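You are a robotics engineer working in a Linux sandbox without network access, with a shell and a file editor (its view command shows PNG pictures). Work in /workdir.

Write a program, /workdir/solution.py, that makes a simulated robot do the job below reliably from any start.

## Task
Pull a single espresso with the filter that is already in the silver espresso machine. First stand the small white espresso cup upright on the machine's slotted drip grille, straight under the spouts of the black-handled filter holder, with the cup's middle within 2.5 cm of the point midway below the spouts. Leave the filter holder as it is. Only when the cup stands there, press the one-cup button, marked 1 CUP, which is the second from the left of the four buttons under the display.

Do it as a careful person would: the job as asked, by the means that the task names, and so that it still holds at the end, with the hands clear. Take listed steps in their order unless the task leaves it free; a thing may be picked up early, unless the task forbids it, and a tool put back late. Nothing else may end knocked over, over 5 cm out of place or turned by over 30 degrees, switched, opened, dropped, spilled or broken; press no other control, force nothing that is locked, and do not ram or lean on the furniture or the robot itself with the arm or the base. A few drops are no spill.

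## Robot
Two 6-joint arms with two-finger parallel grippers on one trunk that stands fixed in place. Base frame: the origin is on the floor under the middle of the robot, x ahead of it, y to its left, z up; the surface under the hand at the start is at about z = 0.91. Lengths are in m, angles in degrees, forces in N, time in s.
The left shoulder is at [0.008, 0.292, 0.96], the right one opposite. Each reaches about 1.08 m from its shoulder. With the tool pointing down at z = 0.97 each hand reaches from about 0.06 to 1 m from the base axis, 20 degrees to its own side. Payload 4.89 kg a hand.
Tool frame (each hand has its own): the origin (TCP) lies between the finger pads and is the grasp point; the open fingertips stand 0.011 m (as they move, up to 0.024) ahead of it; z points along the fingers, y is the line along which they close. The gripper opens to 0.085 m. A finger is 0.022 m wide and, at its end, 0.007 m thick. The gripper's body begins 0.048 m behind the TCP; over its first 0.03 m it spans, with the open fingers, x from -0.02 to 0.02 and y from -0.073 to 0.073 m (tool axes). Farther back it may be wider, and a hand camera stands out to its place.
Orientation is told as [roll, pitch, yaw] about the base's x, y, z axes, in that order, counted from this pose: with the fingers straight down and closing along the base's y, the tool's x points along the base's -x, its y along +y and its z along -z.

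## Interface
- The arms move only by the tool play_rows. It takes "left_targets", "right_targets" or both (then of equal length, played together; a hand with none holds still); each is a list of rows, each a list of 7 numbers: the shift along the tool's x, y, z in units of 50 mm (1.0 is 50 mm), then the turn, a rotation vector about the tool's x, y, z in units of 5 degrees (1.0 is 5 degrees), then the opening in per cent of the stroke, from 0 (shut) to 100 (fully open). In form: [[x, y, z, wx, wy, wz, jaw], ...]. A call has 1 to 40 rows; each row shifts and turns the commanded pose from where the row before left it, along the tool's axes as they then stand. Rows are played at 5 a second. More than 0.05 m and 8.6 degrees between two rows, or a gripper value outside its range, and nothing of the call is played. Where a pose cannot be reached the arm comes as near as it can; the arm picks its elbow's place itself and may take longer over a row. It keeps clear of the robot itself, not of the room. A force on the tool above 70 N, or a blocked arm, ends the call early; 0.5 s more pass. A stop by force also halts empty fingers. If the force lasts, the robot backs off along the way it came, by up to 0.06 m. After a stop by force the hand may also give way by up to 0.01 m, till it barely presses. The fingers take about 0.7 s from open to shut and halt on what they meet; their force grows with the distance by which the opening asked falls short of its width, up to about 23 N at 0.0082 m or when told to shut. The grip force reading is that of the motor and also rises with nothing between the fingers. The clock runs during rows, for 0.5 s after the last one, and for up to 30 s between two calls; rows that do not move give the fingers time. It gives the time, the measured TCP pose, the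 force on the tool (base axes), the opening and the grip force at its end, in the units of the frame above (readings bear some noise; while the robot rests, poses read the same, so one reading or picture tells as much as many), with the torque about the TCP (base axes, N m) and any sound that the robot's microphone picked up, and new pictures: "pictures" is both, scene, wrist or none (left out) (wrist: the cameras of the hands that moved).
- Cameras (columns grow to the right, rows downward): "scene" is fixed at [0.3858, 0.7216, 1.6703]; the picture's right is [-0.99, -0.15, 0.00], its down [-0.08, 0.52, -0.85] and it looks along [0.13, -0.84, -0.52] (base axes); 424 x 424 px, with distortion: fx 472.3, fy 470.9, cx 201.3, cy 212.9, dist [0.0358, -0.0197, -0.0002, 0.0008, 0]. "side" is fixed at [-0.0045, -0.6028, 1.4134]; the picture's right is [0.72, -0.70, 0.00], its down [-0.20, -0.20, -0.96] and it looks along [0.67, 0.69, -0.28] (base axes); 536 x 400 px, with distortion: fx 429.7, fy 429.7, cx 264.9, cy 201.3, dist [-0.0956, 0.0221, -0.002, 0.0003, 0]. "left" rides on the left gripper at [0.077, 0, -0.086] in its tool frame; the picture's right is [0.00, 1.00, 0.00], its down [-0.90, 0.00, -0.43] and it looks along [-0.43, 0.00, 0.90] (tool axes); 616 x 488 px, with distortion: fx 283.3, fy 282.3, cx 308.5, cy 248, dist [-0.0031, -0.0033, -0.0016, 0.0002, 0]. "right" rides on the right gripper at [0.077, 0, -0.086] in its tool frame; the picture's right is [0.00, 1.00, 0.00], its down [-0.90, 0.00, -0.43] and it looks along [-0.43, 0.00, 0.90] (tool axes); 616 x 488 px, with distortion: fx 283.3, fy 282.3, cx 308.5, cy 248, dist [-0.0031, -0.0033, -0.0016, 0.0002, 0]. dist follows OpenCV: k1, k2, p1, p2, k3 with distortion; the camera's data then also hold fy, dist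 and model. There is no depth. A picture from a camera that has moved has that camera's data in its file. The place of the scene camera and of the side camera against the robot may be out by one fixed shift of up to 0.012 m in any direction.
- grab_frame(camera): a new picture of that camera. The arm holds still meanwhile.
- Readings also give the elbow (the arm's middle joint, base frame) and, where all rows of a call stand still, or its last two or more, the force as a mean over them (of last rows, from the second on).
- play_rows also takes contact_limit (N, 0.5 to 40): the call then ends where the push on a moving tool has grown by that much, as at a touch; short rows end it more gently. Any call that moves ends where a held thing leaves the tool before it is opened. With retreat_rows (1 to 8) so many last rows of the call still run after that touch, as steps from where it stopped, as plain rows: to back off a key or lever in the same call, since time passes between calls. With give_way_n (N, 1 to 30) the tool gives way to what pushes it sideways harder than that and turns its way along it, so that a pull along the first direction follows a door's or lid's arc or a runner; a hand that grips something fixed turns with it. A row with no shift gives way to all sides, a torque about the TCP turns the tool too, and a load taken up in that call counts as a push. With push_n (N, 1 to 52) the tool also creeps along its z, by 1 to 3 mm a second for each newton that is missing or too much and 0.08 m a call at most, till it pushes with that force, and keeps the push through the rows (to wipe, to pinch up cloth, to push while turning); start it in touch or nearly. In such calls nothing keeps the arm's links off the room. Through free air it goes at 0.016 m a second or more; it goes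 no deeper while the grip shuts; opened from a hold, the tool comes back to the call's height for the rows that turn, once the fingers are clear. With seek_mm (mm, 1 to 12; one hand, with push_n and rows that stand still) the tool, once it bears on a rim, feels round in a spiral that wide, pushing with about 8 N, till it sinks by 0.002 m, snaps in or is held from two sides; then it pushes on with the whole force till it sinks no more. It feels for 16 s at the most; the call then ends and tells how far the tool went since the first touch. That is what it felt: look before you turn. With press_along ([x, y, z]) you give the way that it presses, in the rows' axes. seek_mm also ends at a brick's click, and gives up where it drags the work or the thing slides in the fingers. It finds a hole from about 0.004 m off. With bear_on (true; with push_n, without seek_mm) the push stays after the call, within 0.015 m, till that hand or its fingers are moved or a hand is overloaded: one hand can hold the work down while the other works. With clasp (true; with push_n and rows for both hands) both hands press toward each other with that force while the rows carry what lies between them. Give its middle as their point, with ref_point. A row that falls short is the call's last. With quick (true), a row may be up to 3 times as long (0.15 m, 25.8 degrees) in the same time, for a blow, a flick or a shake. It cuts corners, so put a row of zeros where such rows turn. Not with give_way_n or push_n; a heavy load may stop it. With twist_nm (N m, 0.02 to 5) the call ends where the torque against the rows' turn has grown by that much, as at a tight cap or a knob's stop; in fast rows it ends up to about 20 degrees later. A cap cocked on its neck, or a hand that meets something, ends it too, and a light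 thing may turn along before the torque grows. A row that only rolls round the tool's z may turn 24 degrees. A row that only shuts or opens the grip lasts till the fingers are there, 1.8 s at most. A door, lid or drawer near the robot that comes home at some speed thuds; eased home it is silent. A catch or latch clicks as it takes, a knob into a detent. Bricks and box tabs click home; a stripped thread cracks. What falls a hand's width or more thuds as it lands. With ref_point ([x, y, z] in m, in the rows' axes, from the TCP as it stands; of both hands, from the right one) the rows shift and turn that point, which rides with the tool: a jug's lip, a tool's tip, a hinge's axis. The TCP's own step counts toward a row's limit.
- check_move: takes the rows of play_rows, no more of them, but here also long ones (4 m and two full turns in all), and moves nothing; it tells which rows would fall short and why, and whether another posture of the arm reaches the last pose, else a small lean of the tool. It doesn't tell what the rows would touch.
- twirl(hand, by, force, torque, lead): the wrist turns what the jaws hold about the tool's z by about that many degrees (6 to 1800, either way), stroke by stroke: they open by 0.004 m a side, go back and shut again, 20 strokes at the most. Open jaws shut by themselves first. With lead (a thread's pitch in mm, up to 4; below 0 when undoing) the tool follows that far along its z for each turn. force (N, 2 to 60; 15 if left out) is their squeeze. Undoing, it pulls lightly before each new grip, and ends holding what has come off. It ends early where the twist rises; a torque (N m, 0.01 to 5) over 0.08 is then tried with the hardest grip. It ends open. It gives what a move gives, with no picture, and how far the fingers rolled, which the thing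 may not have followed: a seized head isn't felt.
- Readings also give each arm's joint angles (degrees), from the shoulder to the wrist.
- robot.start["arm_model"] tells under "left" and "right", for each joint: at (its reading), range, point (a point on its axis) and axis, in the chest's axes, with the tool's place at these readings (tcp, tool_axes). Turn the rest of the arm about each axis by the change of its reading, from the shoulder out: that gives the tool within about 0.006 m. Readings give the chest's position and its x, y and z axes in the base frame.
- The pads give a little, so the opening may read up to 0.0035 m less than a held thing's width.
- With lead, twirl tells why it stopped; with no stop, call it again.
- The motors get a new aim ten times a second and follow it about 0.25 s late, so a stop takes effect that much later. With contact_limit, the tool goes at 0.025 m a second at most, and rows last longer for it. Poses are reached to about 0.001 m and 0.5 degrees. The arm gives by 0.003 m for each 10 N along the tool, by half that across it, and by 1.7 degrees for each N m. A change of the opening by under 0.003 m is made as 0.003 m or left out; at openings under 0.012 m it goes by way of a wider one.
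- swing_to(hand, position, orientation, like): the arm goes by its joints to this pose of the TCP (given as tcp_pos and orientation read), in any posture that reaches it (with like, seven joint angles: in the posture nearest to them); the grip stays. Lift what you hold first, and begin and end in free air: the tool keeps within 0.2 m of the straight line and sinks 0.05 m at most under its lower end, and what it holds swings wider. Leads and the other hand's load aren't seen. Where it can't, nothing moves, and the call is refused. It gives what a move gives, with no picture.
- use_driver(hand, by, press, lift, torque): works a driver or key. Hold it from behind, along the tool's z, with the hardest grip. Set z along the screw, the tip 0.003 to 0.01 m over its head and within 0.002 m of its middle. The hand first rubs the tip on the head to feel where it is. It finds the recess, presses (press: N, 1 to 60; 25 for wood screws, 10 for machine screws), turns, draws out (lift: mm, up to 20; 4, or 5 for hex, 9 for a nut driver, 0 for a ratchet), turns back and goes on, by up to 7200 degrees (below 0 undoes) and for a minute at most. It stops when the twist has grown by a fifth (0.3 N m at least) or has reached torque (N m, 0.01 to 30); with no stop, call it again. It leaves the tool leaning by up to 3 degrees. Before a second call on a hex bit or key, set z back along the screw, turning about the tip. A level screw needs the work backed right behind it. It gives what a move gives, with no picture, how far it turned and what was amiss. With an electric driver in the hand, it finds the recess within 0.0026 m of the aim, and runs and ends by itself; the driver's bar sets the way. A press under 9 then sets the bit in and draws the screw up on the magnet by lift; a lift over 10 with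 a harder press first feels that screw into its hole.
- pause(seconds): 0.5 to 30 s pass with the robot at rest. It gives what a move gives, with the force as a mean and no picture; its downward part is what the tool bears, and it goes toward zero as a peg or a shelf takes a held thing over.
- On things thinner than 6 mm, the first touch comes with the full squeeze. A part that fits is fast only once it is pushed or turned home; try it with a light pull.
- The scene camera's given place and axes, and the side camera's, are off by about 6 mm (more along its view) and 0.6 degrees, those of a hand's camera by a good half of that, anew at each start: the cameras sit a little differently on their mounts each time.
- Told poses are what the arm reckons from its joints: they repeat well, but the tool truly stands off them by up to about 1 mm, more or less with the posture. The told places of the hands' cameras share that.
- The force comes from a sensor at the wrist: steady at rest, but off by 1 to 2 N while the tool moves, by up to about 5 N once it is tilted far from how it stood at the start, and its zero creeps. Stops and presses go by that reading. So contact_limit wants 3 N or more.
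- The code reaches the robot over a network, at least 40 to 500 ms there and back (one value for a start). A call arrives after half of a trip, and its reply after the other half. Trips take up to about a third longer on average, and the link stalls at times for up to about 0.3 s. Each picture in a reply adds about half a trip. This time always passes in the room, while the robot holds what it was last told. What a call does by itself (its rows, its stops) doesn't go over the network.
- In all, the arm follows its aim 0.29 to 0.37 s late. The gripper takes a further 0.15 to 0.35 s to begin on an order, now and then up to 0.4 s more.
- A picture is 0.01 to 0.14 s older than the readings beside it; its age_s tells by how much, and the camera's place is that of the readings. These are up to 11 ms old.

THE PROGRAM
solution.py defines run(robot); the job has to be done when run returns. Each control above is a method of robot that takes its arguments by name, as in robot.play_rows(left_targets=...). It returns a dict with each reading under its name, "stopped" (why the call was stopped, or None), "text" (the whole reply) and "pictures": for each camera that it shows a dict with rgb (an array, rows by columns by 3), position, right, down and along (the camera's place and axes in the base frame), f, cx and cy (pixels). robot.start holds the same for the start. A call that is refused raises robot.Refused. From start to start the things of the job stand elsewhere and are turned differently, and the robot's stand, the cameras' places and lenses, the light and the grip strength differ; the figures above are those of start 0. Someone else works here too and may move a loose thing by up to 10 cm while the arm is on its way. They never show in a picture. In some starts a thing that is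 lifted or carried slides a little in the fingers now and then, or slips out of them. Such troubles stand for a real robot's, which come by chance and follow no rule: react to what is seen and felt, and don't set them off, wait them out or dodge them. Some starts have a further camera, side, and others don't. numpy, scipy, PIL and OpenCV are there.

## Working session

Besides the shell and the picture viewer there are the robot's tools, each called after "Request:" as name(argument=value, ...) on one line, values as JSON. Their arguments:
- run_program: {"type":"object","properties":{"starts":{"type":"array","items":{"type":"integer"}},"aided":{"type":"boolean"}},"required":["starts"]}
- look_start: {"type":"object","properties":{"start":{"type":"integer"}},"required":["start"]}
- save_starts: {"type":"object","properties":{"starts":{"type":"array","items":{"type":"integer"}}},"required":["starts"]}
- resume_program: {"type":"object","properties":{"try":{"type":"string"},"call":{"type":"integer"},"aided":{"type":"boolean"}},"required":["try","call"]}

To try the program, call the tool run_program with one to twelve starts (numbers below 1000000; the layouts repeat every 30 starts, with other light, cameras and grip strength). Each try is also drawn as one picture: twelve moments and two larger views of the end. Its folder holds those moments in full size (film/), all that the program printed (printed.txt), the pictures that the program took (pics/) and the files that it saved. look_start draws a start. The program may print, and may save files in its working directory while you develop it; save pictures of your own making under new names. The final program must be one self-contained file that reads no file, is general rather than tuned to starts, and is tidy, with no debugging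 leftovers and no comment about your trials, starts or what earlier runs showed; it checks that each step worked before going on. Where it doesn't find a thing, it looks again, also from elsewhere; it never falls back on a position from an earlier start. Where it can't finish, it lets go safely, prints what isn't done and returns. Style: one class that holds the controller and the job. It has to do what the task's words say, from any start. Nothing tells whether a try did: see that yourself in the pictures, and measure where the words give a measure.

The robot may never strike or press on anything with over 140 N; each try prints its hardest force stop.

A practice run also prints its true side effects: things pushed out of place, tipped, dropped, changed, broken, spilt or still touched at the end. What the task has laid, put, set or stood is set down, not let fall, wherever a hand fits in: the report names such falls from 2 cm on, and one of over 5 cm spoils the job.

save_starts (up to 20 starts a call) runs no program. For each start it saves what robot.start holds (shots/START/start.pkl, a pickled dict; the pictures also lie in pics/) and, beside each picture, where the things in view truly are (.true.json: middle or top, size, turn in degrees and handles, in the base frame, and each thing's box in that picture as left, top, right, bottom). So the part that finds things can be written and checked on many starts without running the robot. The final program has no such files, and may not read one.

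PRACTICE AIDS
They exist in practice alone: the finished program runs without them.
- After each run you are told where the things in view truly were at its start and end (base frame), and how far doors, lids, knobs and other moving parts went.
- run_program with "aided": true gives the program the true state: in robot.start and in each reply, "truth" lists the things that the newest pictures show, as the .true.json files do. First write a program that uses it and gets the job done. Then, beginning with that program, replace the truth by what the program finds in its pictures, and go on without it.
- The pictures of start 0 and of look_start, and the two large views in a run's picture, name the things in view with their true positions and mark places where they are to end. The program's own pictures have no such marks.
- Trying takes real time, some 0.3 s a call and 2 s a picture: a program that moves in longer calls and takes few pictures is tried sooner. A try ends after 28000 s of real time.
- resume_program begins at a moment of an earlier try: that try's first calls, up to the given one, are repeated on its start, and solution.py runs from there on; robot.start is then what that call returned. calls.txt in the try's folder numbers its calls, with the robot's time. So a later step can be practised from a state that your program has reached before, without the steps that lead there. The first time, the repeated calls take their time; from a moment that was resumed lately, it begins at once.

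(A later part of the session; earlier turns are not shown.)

View /workdir/dev/m_side.png

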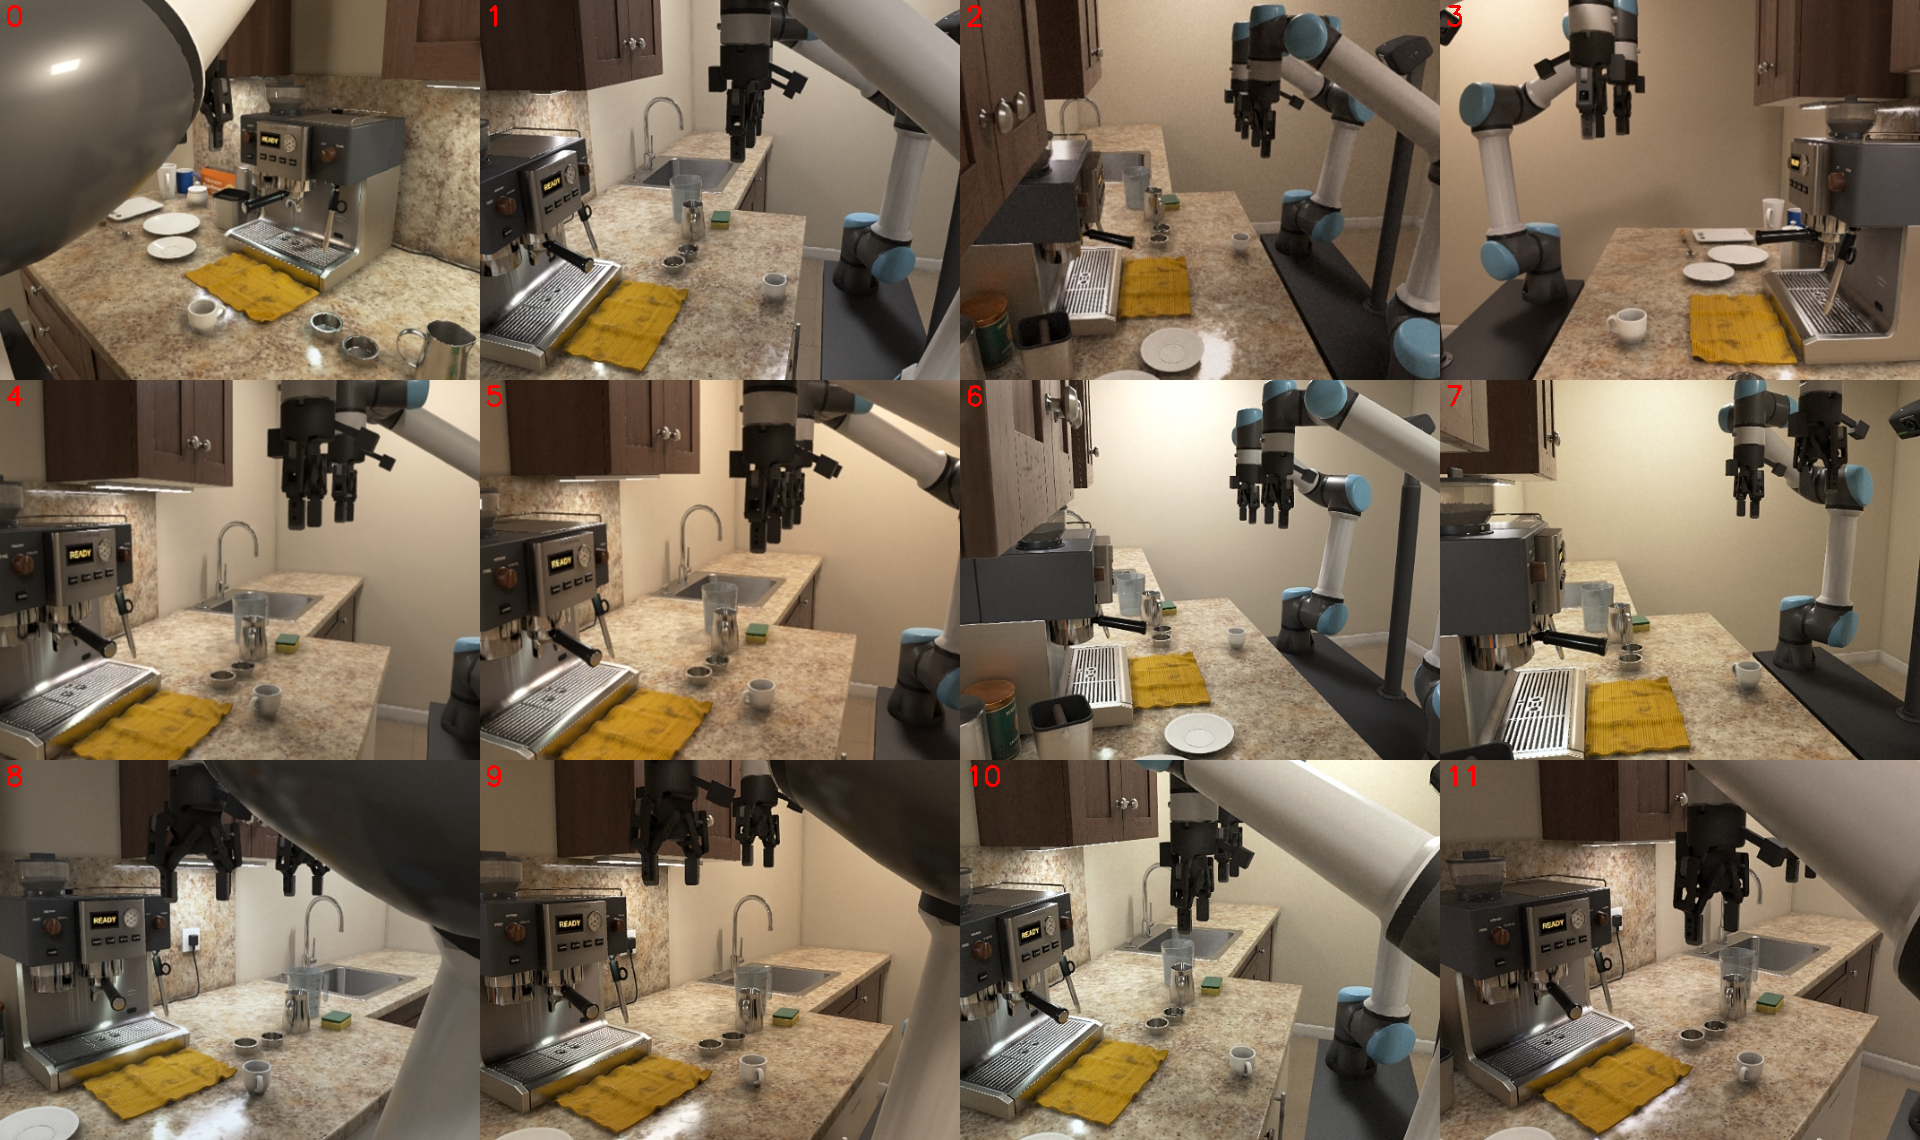

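View /workdir/dev/m_right.png

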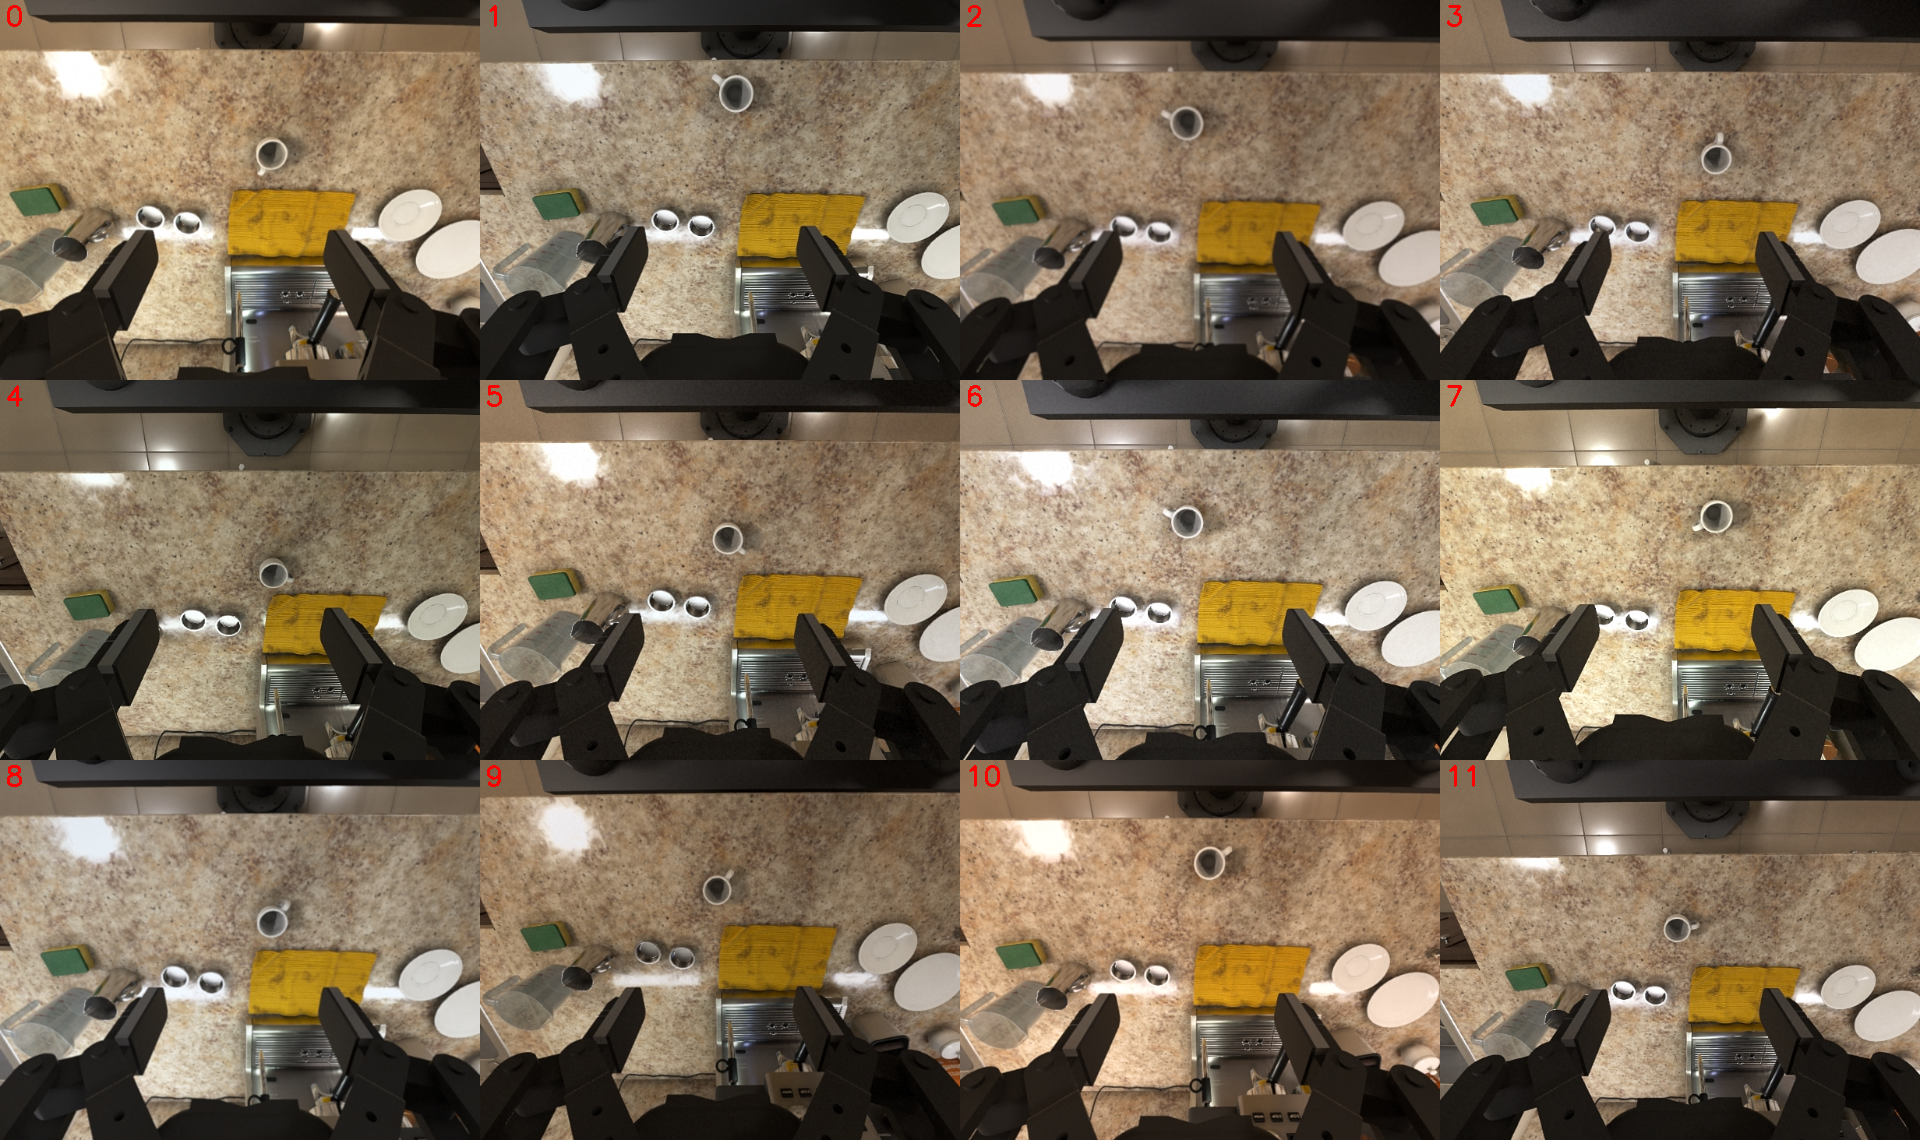

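```bash
cd /workdir; cat > dev/lib.py <<'E'
import pickle, json, numpy as np, cv2
from scipy.spatial.transform import Rotation as Rot
from scipy.optimize import least_squares
R0=np.diag([-1.,1,-1])
def rot(o): return Rot.from_euler('xyz',o,degrees=True).as_matrix()@R0
def rpy(R): return Rot.from_matrix(R@R0).as_euler('xyz',degrees=True)
def load(s): return pickle.load(open(f'/workdir/shots/{s}/start.pkl','rb'))
def truth(s,cam='scene'): return {x['name']:x for x in json.load(open(f'/workdir/shots/{s}/pics/000_{cam}.true.json'))['things']}
def K(c): return np.array([[c['f'],0,c['cx']],[0,c.get('fy',c['f']),c['cy']],[0,0,1]])
def CR(c): return np.array([c['right'],c['down'],c['along']],float)
def proj(c,P):
    P=np.atleast_2d(np.array(P,float)); q=(P-c['position'])@CR(c).T
    return cv2.projectPoints(q,np.zeros(3),np.zeros(3),K(c),np.array(c.get('dist',np.zeros(5)),float))[0].reshape(-1,2)
def rays(c,uv):
    n=cv2.undistortPoints(np.array(uv,float).reshape(-1,1,2),K(c),np.array(c.get('dist',np.zeros(5)),float)).reshape(-1,2)
    d=np.c_[n,np.ones(len(n))]@CR(c); return d/np.linalg.norm(d,axis=1)[:,None]
def tri(obs):
    A=np.zeros((3,3));b=np.zeros(3)
    for c,uv in obs:
        d=rays(c,[uv])[0]; M=np.eye(3)-np.outer(d,d); A+=M; b+=M@np.array(c['position'])
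    P=np.linalg.solve(A,b); return P,[round(float(np.linalg.norm(proj(c,P)[0]-uv)),1) for c,uv in obs]
def aim(yaw,dip,cam_up=True):
    y,d=np.radians([yaw,dip]); z=np.array([np.cos(y)*np.cos(d),np.sin(y)*np.cos(d),-np.sin(d)])
    x=np.array([np.cos(y)*np.sin(d),np.sin(y)*np.sin(d),np.cos(d)])*(1 if cam_up else -1)
    return np.c_[x,np.cross(z,x),z]
class Arm:
    def __init__(s,start,h):
        m=start['arm_model'][h]; s.m=m; s.at=np.array(m['at']); s.c=np.array(start['chest position'])
    def fk(s,q):
        R=np.eye(3);t=np.zeros(3);pts=[];ax=[]
        for i in range(7):
            a=np.array(s.m['axis'][i]);p=np.array(s.m['point'][i])
            pts.append(R@p+t+s.c); ax.append(R@a)
            Ri=Rot.from_rotvec(a*np.radians(q[i]-s.at[i])).as_matrix()
            t=R@(p-Ri@p)+t; R=R@Ri
        return R@np.array(s.m['tcp'])+t+s.c, R@np.array(s.m['tool_axes']).T, np.array(pts), np.array(ax)
    def ik(s,p,R,q0):
        idx=[0,1,3,4,5,6]
        def f(x):
            q=np.zeros(7);q[idx]=x;pp,RR,_,_=s.fk(q)
            return np.r_[pp-p,0.3*Rot.from_matrix(RR@R.T).as_rotvec()]
        r=least_squares(f,np.array(q0,float)[idx],x_scale=50);q=np.zeros(7);q[idx]=r.x
        return q,np.linalg.norm(r.fun)
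E
cat > dev/t1.py <<'E'
from lib import *
np.set_printoptions(precision=3,suppress=True,linewidth=200)
for s in range(0,30,2):
    d=load(s); R=rot(d['right_orientation']); c=d['pictures']['right']
    t=truth(s)['espresso cup']
    print(s,R.T@(c['position']-d['right_tcp_pos']),R.T@c['along'],R.T@c['right'],c['f'],c['rgb'].shape,c['dist'],c['model'])
d=load(0);A=Arm(d,'right')
for nm,p,y,dip in [('place',[.837,.05,1.0],25,20),('place',[.887,.1,1.0],25,20),('btn',[.757,.067,1.2],0,0),('look',[.55,.05,1.15],0,0),('cup',[.23,-.08,.945],45,20),('cup',[.23,-.08,.945],90,20),('cup',[.33,-.2,.945],0,20),('cup',[.5,0,.945],0,20),('cup',[.5,0,.945],80,20)]:
    for up,q0 in [(True,[28,30,0,70,200,-90,0]),(False,[28,30,0,70,120,90,0])]:
        q,e=A.ik(np.array(p),aim(y,dip,up),q0); pts=A.fk(q)[2]
        print(nm,p,y,dip,up,q.round(0),round(e,4),'elbow',pts[3],'w1',pts[4],'w2',pts[5])
E
cd dev; python3 t1.py
```

```text
0 [ 0.076  0.001 -0.086] [-0.43   0.001  0.903] [-0.001  1.    -0.001] 283.3 (488, 616, 3) [-0.003 -0.003 -0.002  0.     0.   ] radial
2 [ 0.077 -0.001 -0.086] [-0.43  -0.001  0.903] [-0.     1.     0.001] 283.3 (488, 616, 3) [-0.003 -0.003 -0.002  0.     0.   ] radial
4 [ 0.078 -0.    -0.086] [-0.431 -0.     0.902] [0. 1. 0.] 283.3 (488, 616, 3) [-0.003 -0.003 -0.002  0.     0.   ] radial
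6 [ 0.078  0.    -0.086] [-0.429 -0.001  0.903] [0.001 1.    0.001] 283.3 (488, 616, 3) [-0.003 -0.003 -0.002  0.     0.   ] radial
8 [ 0.077 -0.001 -0.086] [-0.429 -0.     0.903] [-0.001  1.     0.   ] 283.3 (488, 616, 3) [-0.003 -0.003 -0.002  0.     0.   ] radial
10 [ 0.077  0.001 -0.086] [-0.429  0.002  0.903] [ 0.002  1.    -0.001] 283.3 (488, 616, 3) [-0.003 -0.003 -0.002  0.     0.   ] radial
12 [ 0.076  0.    -0.086] [-0.43   0.001  0.903] [ 0.     1.    -0.001] 283.3 (488, 616, 3) [-0.003 -0.003 -0.002  0.     0.   ] radial
14 [ 0.077  0.001 -0.086] [-0.429  0.     0.903] [-0.001  1.    -0.001] 283.3 (488, 616, 3) [-0.003 -0.003 -0.002  0.     0.   ] radial
16 [ 0.076 -0.001 -0.085] [-0.429  0.001  0.903] [ 0.     1.    -0.001] 283.3 (488, 616, 3) [-0.003 -0.003 -0.002  0.     0.   ] radial
18 [ 0.076  0.    -0.086] [-0.43   0.001  0.903] [ 0.001  1.    -0.   ] 283.3 (488, 616, 3) [-0.003 -0.003 -0.002  0.     0.   ] radial
20 [ 0.077  0.001 -0.086] [-0.431  0.001  0.902] [ 0.001  1.    -0.   ] 283.3 (488, 616, 3) [-0.003 -0.003 -0.002  0.     0.   ] radial
22 [ 0.078 -0.    -0.086] [-0.431  0.001  0.903] [ 0.002  1.    -0.   ] 283.3 (488, 616, 3) [-0.003 -0.003 -0.002  0.     0.   ] radial
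24 [ 0.076  0.001 -0.086] [-0.429  0.     0.903] [-0.  1. -0.] 283.3 (488, 616, 3) [-0.003 -0.003 -0.002  0.     0.   ] radial
26 [ 0.076 -0.    -0.086] [-0.429 -0.001  0.903] [-0.001  1.     0.001] 283.3 (488, 616, 3) [-0.003 -0.003 -0.002  0.     0.   ] radial
28 [ 0.077  0.001 -0.086] [-0.43  -0.001  0.903] [-0.002  1.    -0.   ] 283.3 (488, 616, 3) [-0.003 -0.003 -0.002  0.     0.   ] radial
place [0.837, 0.05, 1.0] 25 20 True [ 22.  97.   0. -51. 296. -87.  -1.] 0.0 elbow [ 0.448 -0.256  0.905] w1 [ 0.71  -0.151  1.177] w2 [ 0.663 -0.033  1.177]
place [0.837, 0.05, 1.0] 25 20 False [ 22.  50.   0.  78. 198.  87.  -1.] 0.0 elbow [ 0.361 -0.292  1.231] w1 [ 0.646 -0.177  0.989] w2 [ 0.599 -0.059  0.989]
place [0.887, 0.1, 1.0] 25 20 True [ 24.  84.   0. -21. 314. -89.  -0.] 0.0 elbow [ 0.443 -0.241  1.003] w1 [ 0.764 -0.098  1.177] w2 [0.712 0.018 1.177]
place [0.887, 0.1, 1.0] 25 20 False [ 24.  59.   0.  60. 189.  89.  -0.] 0.0 elbow [ 0.389 -0.265  1.18 ] w1 [ 0.701 -0.126  0.989] w2 [ 0.65  -0.01   0.989]
btn [0.757, 0.067, 1.2] 0 0 True [  35.   87.    0.  -51.  306. -125.    0.] 0.0 elbow [ 0.402 -0.169  0.982] w1 [ 0.588 -0.036  1.3  ] w2 [0.515 0.067 1.3  ]
btn [0.757, 0.067, 1.2] 0 0 False [ 35.  44.   0.  70. 205. 125.   0.] 0.0 elbow [ 0.298 -0.243  1.264] w1 [ 0.588 -0.037  1.1  ] w2 [0.515 0.067 1.1  ]
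look [0.55, 0.05, 1.15] 0 0 True [  48.  102.    0.  -88.  285. -138.    0.] 0.0 elbow [ 0.335 -0.109  0.871] w1 [ 0.402 -0.036  1.25 ] w2 [0.308 0.05  1.25 ]
look [0.55, 0.05, 1.15] 0 0 False [ 48.  33.   0. 101. 223. 138.   0.] 0.0 elbow [ 0.209 -0.247  1.318] w1 [ 0.402 -0.036  1.05 ] w2 [0.308 0.05  1.05 ]
cup [0.23, -0.08, 0.945] 45 20 True [ 39. -23.   0. 149. 376. -84.  -2.] 0.0 elbow [-0.071 -0.517  1.353] w1 [ 0.175 -0.318  1.122] w2 [ 0.096 -0.219  1.122]
cup [0.23, -0.08, 0.945] 45 20 False [ 39. 170.   0. 192. 431.  84.  -2.] 0.0 elbow [ 0.115 -0.367  0.542] w1 [ 0.122 -0.361  0.934] w2 [ 0.042 -0.262  0.934]
cup [0.23, -0.08, 0.945] 90 20 True [  -8.   17.    0.  145.  322.  -21. -111.] 0.0 elbow [ 0.185 -0.429  1.366] w1 [ 0.307 -0.446  0.994] w2 [ 0.323 -0.32   0.994]
cup [0.23, -0.08, 0.945] 90 20 False [  -8.  -35.    0.  164.  109.   21. -111.] 0.0 elbow [-0.184 -0.381  1.306] w1 [ 0.12  -0.421  1.062] w2 [ 0.137 -0.295  1.062]
cup [0.33, -0.2, 0.945] 0 20 True [  42.   -9.    0.  141.  376. -129.   17.] 0.0 elbow [ 0.005 -0.46   1.38 ] w1 [ 0.221 -0.264  1.118] w2 [ 0.135 -0.17   1.117]
cup [0.33, -0.2, 0.945] 0 20 False [  42. -328.    0.  161. -103.  129.   17.] 0.0 elbow [ 0.223 -0.262  1.319] w1 [ 0.155 -0.324  0.938] w2 [ 0.07  -0.23   0.938]
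cup [0.5, 0, 0.945] 0 20 True [  47.  120.    0. -101.  262. -133.   20.] 0.0 elbow [ 0.307 -0.148  0.747] w1 [ 0.397 -0.053  1.116] w2 [0.305 0.034 1.116]
cup [0.5, 0, 0.945] 0 20 False [ 47.  37.   0. 121. 219. 133.  20.] 0.0 elbow [ 0.229 -0.231  1.301] w1 [ 0.333 -0.121  0.939] w2 [ 0.24  -0.034  0.939]
cup [0.5, 0, 0.945] 80 20 True [   9.  123.    0. -101.  243.  -27.  -45.] 0.0 elbow [ 0.412 -0.36   0.729] w1 [ 0.554 -0.338  1.094] w2 [ 0.535 -0.213  1.094]
cup [0.5, 0, 0.945] 80 20 False [  9.  30.   0. 129. 201.  27. -45.] 0.0 elbow [ 0.268 -0.381  1.328] w1 [ 0.405 -0.361  0.962] w2 [ 0.386 -0.235  0.962]
```

```bash
cd /workdir/dev; cat > t1.py <<'E'
from lib import *
np.set_printoptions(precision=3,suppress=True,linewidth=200)
d=load(0);A=Arm(d,'right')
for nm,p,y,dip in [('place',[.837,.05,1.0],25,20),('place',[.887,.1,1.0],25,20),('place',[.887,.1,1.0],0,20),('place',[.887,.1,1.0],-20,20),('btn',[.757,.067,1.2],0,0),('btn',[.807,.117,1.2],0,0),('look',[.55,.05,1.15],0,0),('top',[.35,-.1,1.15],0,90),('top',[.35,-.1,1.15],30,60),('cup',[.23,-.08,.945],45,20),('cup',[.23,-.08,.945],20,20),('cup',[.23,-.08,.945],90,20),('cup',[.33,-.2,.945],0,20),('cup',[.33,-.2,.945],90,20),('cup',[.5,0,.945],0,20),('cup',[.5,0,.945],80,20)]:
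    for up,q0 in [(True,[28,30,0,100,0,-90,0])]:
        q,e=A.ik(np.array(p),aim(y,dip,up),q0); pts=A.fk(q)[2]
        print(nm,p,y,dip,up,q.round(0),round(e,4),'elbow',pts[3],'w1',pts[4],'w2',pts[5])
E
python3 t1.py; cd ..; python3 -c "
import cv2,numpy as np
a=cv2.imread('shots/3/pics/000_side.png')[80:400,280:536]; b=cv2.imread('shots/8/pics/000_side.png')[80:400,0:256]
cv2.imwrite('dev/v.png',cv2.resize(np.hstack([a,b]),None,fx=3,fy=3,interpolation=cv2.INTER_CUBIC))"
```

```text
place [0.837, 0.05, 1.0] 25 20 True [ 22.  48.   0.  51. -10. -87.  -1.] 0.0 elbow [ 0.352 -0.295  1.243] w1 [ 0.71  -0.151  1.177] w2 [ 0.663 -0.033  1.177]
place [0.887, 0.1, 1.0] 25 20 True [ 24.  64.   0.  21. -25. -89.  -0.] 0.0 elbow [ 0.407 -0.257  1.143] w1 [ 0.764 -0.098  1.177] w2 [0.712 0.018 1.177]
place [0.887, 0.1, 1.0] 0 20 True [  31.   76.    0.    0.  -34. -117.   10.] 0.0237 elbow [ 0.411 -0.205  1.066] w1 [ 0.738 -0.011  1.163] w2 [0.673 0.098 1.163]
place [0.887, 0.1, 1.0] -20 20 True [  34.   77.    0.    0.  -32. -134.   16.] 0.0724 elbow [ 0.401 -0.185  1.054] w1 [0.72  0.026 1.141] w2 [0.65  0.132 1.141]
btn [0.757, 0.067, 1.2] 0 0 True [  35.   38.    0.   51.   -1. -125.    0.] 0.0 elbow [ 0.269 -0.263  1.295] w1 [ 0.588 -0.036  1.3  ] w2 [0.515 0.067 1.3  ]
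btn [0.807, 0.117, 1.2] 0 0 True [  36.   54.    0.   23.  -13. -126.    0.] 0.0 elbow [ 0.333 -0.211  1.21 ] w1 [0.64  0.015 1.3  ] w2 [0.565 0.117 1.3  ]
look [0.55, 0.05, 1.15] 0 0 True [  48.   19.    0.   88.   17. -138.    0.] 0.0 elbow [ 0.148 -0.313  1.362] w1 [ 0.402 -0.036  1.25 ] w2 [0.308 0.05  1.25 ]
top [0.35, -0.1, 1.15] 0 90 True [ 30.  16.   0.  70. -94. -90.  30.] 0.0 elbow [ 0.16  -0.355  1.368] w1 [ 0.5   -0.161  1.392] w2 [ 0.437 -0.05   1.392]
top [0.35, -0.1, 1.15] 30 60 True [ 30.  -2.   0.  88. -64. -90.  -0.] 0.0 elbow [ 0.043 -0.421  1.385] w1 [ 0.383 -0.228  1.41 ] w2 [ 0.32  -0.118  1.41 ]
cup [0.23, -0.08, 0.945] 45 20 True [ 39. -23.   0. 149.  16. -84.  -2.] 0.0 elbow [-0.071 -0.517  1.353] w1 [ 0.175 -0.318  1.122] w2 [ 0.096 -0.219  1.122]
cup [0.23, -0.08, 0.945] 20 20 True [  69.   -1.    0.  134.   14. -135.   22.] 0.0 elbow [ 0.051 -0.423  1.385] w1 [ 0.152 -0.157  1.115] w2 [ 0.034 -0.112  1.115]
cup [0.23, -0.08, 0.945] 90 20 True [  -8.   17.    0.  145.  -38.  -21. -111.] 0.0 elbow [ 0.185 -0.429  1.366] w1 [ 0.307 -0.446  0.994] w2 [ 0.323 -0.32   0.994]
cup [0.33, -0.2, 0.945] 0 20 True [  42.   -9.    0.  141.   16. -129.   17.] 0.0 elbow [ 0.005 -0.46   1.38 ] w1 [ 0.221 -0.264  1.118] w2 [ 0.135 -0.17   1.117]
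cup [0.33, -0.2, 0.945] 90 20 True [ -31.   30.    0.  138.  -67.  -37. -151.] 0.0 elbow [ 0.243 -0.523  1.329] w1 [ 0.313 -0.566  0.946] w2 [ 0.379 -0.457  0.946]
cup [0.5, 0, 0.945] 0 20 True [  47.   25.    0.  101.    8. -133.   20.] 0.0 elbow [ 0.178 -0.284  1.345] w1 [ 0.397 -0.053  1.116] w2 [0.305 0.034 1.116]
cup [0.5, 0, 0.945] 80 20 True [  9.  27.   0. 101. -10. -27. -45.] 0.0 elbow [ 0.251 -0.384  1.338] w1 [ 0.554 -0.338  1.094] w2 [ 0.535 -0.213  1.094]
```

View /workdir/dev/v.png

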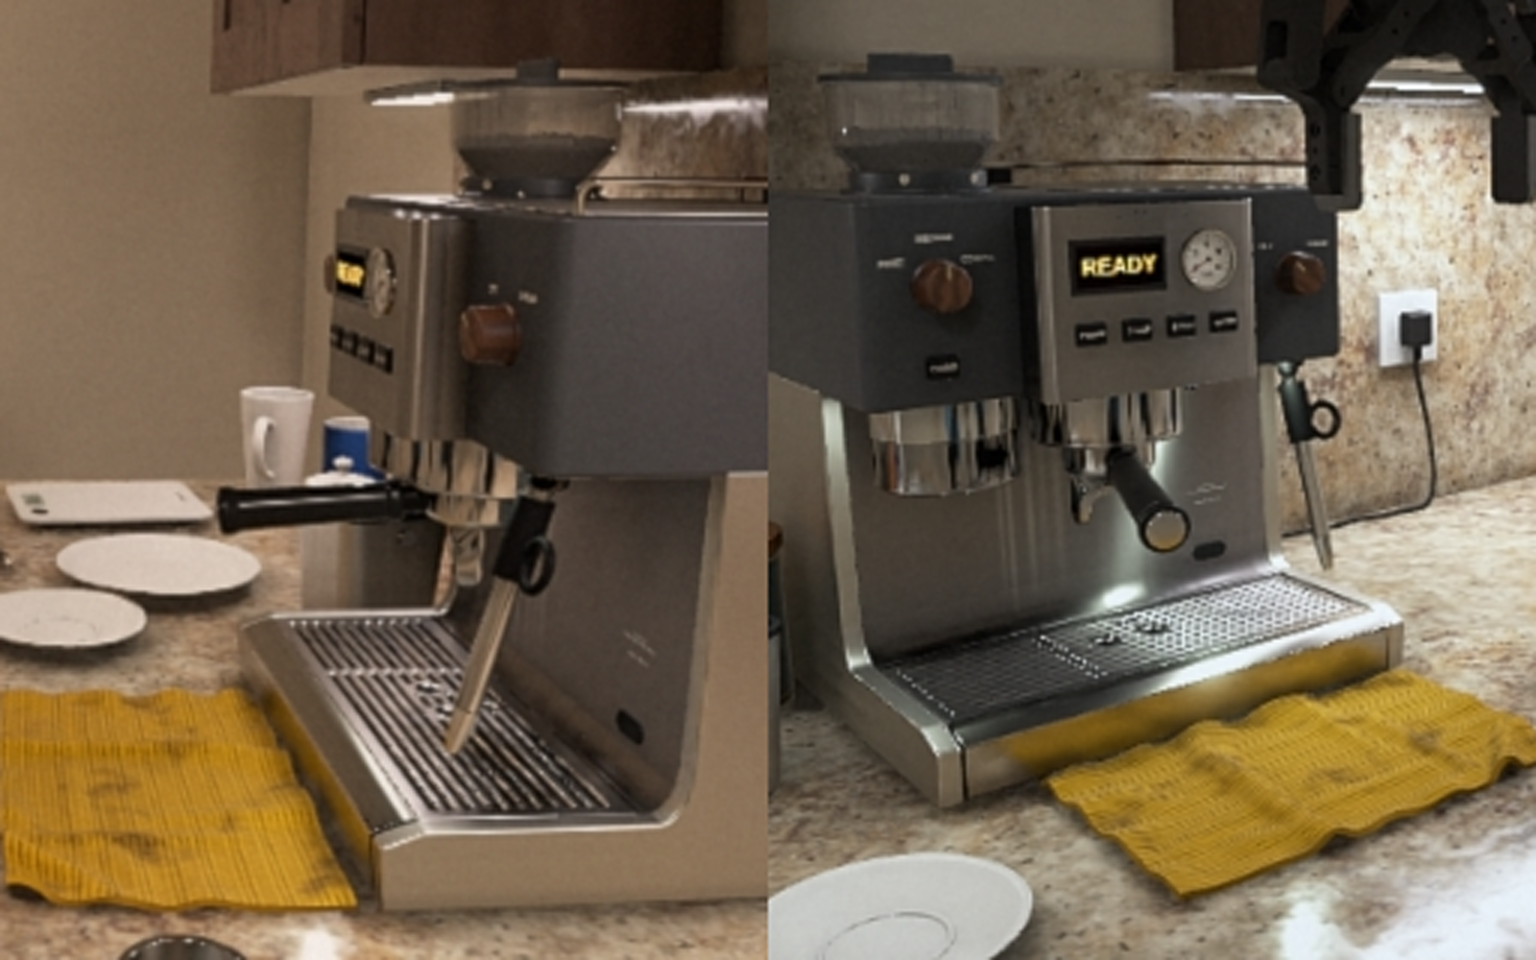

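```bash
cd /workdir; cat > dev/base.py <<'E'
import pickle
import numpy as np
from scipy.spatial.transform import Rotation as Rot
R0=np.diag([-1.,1,-1])
def rot(o): return Rot.from_euler('xyz',o,degrees=True).as_matrix()@R0
def rpy(R): return Rot.from_matrix(R@R0).as_euler('xyz',degrees=True)
def aim(yaw,dip,cam_up=True):
    y,d=np.radians([yaw,dip]); z=np.array([np.cos(y)*np.cos(d),np.sin(y)*np.cos(d),-np.sin(d)])
    x=np.array([np.cos(y)*np.sin(d),np.sin(y)*np.sin(d),np.cos(d)])*(1 if cam_up else -1)
    return np.c_[x,np.cross(z,x),z]
class B:
    def __init__(s,robot): s.r=robot; s.s=dict(robot.start); s.jaw={'left':100,'right':100}; s.log=[]
    def pose(s,h): return np.array(s.s[h+'_tcp_pos']),rot(s.s[h+'_orientation'])
    def take(s,r,tag=''):
        s.s.update(r); s.log.append((tag,r))
        print(tag,'t',r.get('time'),r['stopped'],[r.get('right_'+k) for k in('tcp_pos','orientation','wrist_force','width','grip_force','joint angles')])
        return r
    def move(s,h,p,R=None,jaw=None,step=0.04,pics='none',tag='',**kw):
        p0,Ra=s.pose(h); R=Ra if R is None else R
        if jaw is not None: s.jaw[h]=jaw
        rv=Rot.from_matrix(Ra.T@R).as_rotvec(); d=np.array(p)-p0
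        n=max(1,int(np.ceil(max(np.linalg.norm(d)/step,np.degrees(np.linalg.norm(rv))/7))))
        rows=[]
        for i in range(n):
            Ri=Ra@Rot.from_rotvec(rv*i/n).as_matrix()
            rows.append([*map(float,Ri.T@d/n/0.05),*map(float,np.degrees(rv)/n/5),s.jaw[h]])
        return s.take(s.r.play_rows(**{h+'_targets':rows},pictures=pics,**kw),tag)
    def save(s): pickle.dump(s.log,open('log.pkl','wb'))
E
cat dev/base.py > solution.py; cat >> solution.py <<'E'
def run(robot):
    b=B(robot)
    try:
        b.move('left',[.3,.42,1.35])
        r=robot.swing_to(hand='right',position=[.48,-.1,1.2],orientation=[float(a) for a in rpy(aim(20,20))],like=[35,5,0,100,10,-105,5])
        b.take(r,'swing'); print(r['text'])
        b.take(robot.grab_frame(camera='right'),'g')
        for p,y,d in [([.55,.05,1.17],0,0),([.64,.05,1.17],0,-10),([.6,-.12,1.15],30,0),([.6,.2,1.15],-20,0),([.55,0,1.05],10,0),([.6,.05,1.0],0,0),([.62,-.1,1.0],30,0),([.68,-.04,1.0],25,10),([.55,-.04,1.05],25,10),([.6,-.2,1.1],50,10)]:
            b.move('right',p,aim(y,d),pics='both',tag='v')
    finally: b.save()
E
```

```text
(no output)
```

Request:
run_program(starts=[0], aided=true)

```text
start 0: the program ran to its end; ended at 35 s after 13 calls; force stops 0; side effects: none; picture: runs/003_start0/film.png
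truly, at the start (base frame, m): espresso cup middle [0.434, -0.04, 0.938], turned -24.0 degrees; brewing spot top [0.837, 0.05, 0.961], turned -90.0 degrees; one-cup button middle [0.757, 0.067, 1.202], slid to -0.0 (shut 0.0, open 0.002); hot water button middle [0.757, -0.001, 1.202], slid to -0.0 (shut 0.0, open 0.002); two-cup button middle [0.757, 0.033, 1.202], slid to -0.0 (shut 0.0, open 0.002); steam knob middle [0.785, -0.088, 1.228], turned to 0.0 degrees (shut 0.0, open 90.0); power button middle [0.757, 0.101, 1.202], slid to -0.0 (shut 0.0, open 0.002); grind size dial middle [0.785, 0.188, 1.238], turned to 60.0 degrees (shut 0.0, open 120.0)
truly, at the end (base frame, m): espresso cup middle [0.493, -0.223, 0.938], turned 5.0 degrees; brewing spot top [0.837, 0.05, 0.961], turned -90.0 degrees; one-cup button middle [0.757, 0.067, 1.202], slid to -0.0 (shut 0.0, open 0.002); double filter basket middle [0.605, -0.225, 0.923], turned -90.0 degrees; blind filter basket middle [0.59, -0.315, 0.922], turned -90.0 degrees; steam wand middle [0.803, -0.099, 1.093], turned to -0.0 degrees (shut 0.0, open 38.0); steam knob middle [0.785, -0.088, 1.228], turned to 0.0 degrees (shut 0.0, open 90.0); hot water button middle [0.757, -0.001, 1.202], slid to -0.0 (shut 0.0, open 0.002); yellow microfibre cloth middle [0.623, 0.025, 0.915], its own corners [[0.532, 0.179, 0.916], [0.523, -0.114, 0.925], [0.717, -0.13, 0.914], [0.724, 0.173, 0.913]], 98% lying open; steel milk jug middle [0.61, -0.44, 0.965], turned 110.0 degrees; two-cup button middle [0.757, 0.033, 1.202], slid to -0.0 (shut 0.0, open 0.002); portafilter middle [0.776, 0.068, 1.088], turned -105.0 degrees; drip tray middle [0.802, 0.05, 0.939], turned -90.0 degrees; power button middle [0.757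, 0.101, 1.202], slid to -0.0 (shut 0.0, open 0.002); drip grille middle [0.816, 0.05, 0.957], turned -90.0 degrees; sponge middle [0.545, -0.57, 0.926]
truly, parts that move: one-cup button slides from 0 (shut) to 2 (open) mm: -0 at the start, -0 to -0 on the way, -0 at the end; hot water button slides from 0 (shut) to 2 (open) mm: -0 at the start, -0 to -0 on the way, -0 at the end; two-cup button slides from 0 (shut) to 2 (open) mm: -0 at the start, -0 to -0 on the way, -0 at the end; steam knob turns from 0 (shut) to 90 (open) degrees: 0 at the start, 0 to 0 on the way, 0 at the end; power button slides from 0 (shut) to 2 (open) mm: -0 at the start, -0 to -0 on the way, -0 at the end; grind size dial turns from 0 (shut) to 120 (open) degrees: 60 at the start, 60 to 60 on the way, 60 at the end; steam wand turns from 0 (shut) to 38 (open) degrees: -0 at the start, -0 to -0 on the way, -0 at the end; grind button slides from 0 (shut) to 2 (open) mm: -0 at the start, -0 to -0 on the way, -0 at the end
 t 2.2 None [[0.375, -0.0991, 1.3121], [0.1, -0.1, 0.0], [0.0, 0.8, 0.4], 0.0852, 0.0, [28.2, -3.3, 0.0, 67.7, 64.5, 90.0, 28.2]]
swing t 7.0 None [[0.4799, -0.1003, 1.1998], [-0.1, 70.1, -159.8], [0.8, -0.8, -0.2], 0.0852, 0.1, [24.4, -9.5, 0.0, 99.9, -19.5, -93.9, 1.5]]
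time: 7.0
left_tcp_pos: [0.2997, 0.42, 1.3504]
left_orientation: [-0.1, 0.1, 0.0]
left_wrist_force: [0.0, -0.5, 0.0]
left_ft_torque: [0.08, 0.0, 0.0]
left_width: 0.0852
left_grip_force: 0.1
left_joint angles: [-34.0, -27.7, 0.0, 76.8, 49.0, 90.0, -34.0]
left_elbow: [-0.1, 0.3038, 1.336]
right_tcp_pos: [0.4799, -0.1003, 1.1998]
right_orientation: [-0.1, 70.1, -159.8]
right_wrist_force: [0.8, -0.8, -0.2]
right_ft_torque: [0.06, -0.1, 0.02]
right_width: 0.0852
right_grip_force: 0.1
right_joint angles: [24.4, -9.5, 0.0, 99.9, -19.5, -93.9, 1.5]
right_elbow: [-0.0071, -0.443, 1.379]
chest position: [0.0, 0.0, 0.96]
chest axes: [[1.0, 0.0, 0.0], [0.0, 1.0, 0.0], [0.0, 0.0, 1.0]]
g t None None [None, None, None, None, None, None]
v t 9.7 None [[0.5504, 0.05, 1.1706], [-41.5, 90.0, 138.2], [0.3, -1.3, 0.0], 0.0852, 0.0, [47.7, 18.5, 0.0, 85.1, 13.5, -138.0, 0.1]]
v t 11.9 None [[0.6405, 0.05, 1.1693], [179.3, 80.0, -0.9], [-0.7, -2.7, 0.4], 0.0852, 0.0, [40.7, 23.8, 0.0, 84.6, 31.6, -130.1, -8.7]]
v t 14.3 None [[0.5998, -0.1203, 1.1498], [-52.8, 89.7, 157.5], [-0.2, -1.6, 0.3], 0.0852, 0.0, [7.3, -2.3, 0.0, 112.3, 19.8, -67.0, 0.2]]
v t 18.4 None [[0.6022, 0.1998, 1.1513], [129.4, 89.7, -70.6], [-0.1, -1.5, -0.4], 0.0852, 0.1, [55.9, 62.1, 0.0, 14.4, -12.7, -165.8, -1.0]]
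v t 22.0 None [[0.5494, 0.001, 1.0481], [170.4, 89.8, 0.4], [0.2, -2.1, -0.3], 0.0852, 0.1, [39.4, 15.2, 0.0, 109.4, 35.0, -119.4, -0.2]]
v t 24.9 None [[0.5999, 0.0494, 0.9995], [-136.4, 89.9, 43.7], [-0.2, -2.3, 0.9], 0.0852, 0.1, [43.6, 31.0, 0.0, 94.2, 35.3, -133.6, 0.0]]
v t 27.3 None [[0.6184, -0.0998, 0.9997], [-2.4, 89.3, -152.9], [-0.5, -0.9, 3.4], 0.0852, 0.1, [10.6, 13.2, 0.0, 120.6, 43.1, -71.1, -0.2]]
v t 29.3 None [[0.6804, -0.0396, 1.0012], [-0.7, 80.6, -155.6], [0.6, -1.4, 0.0], 0.0852, 0.1, [18.8, 22.2, 0.0, 100.9, 23.7, -83.8, -0.9]]
v t 31.6 None [[0.5501, -0.0414, 1.05], [-1.7, 80.2, -156.6], [0.4, -0.8, 0.7], 0.0852, 0.0, [25.3, 5.7, 0.0, 113.8, 19.6, -90.2, 0.3]]
v t 34.8 None [[0.6003, -0.1984, 1.1008], [-0.9, 79.9, -130.9], [-0.2, -1.0, 0.3], 0.0852, 0.1, [-14.4, 5.4, 0.0, 106.7, -0.3, -27.5, -19.9]]
```

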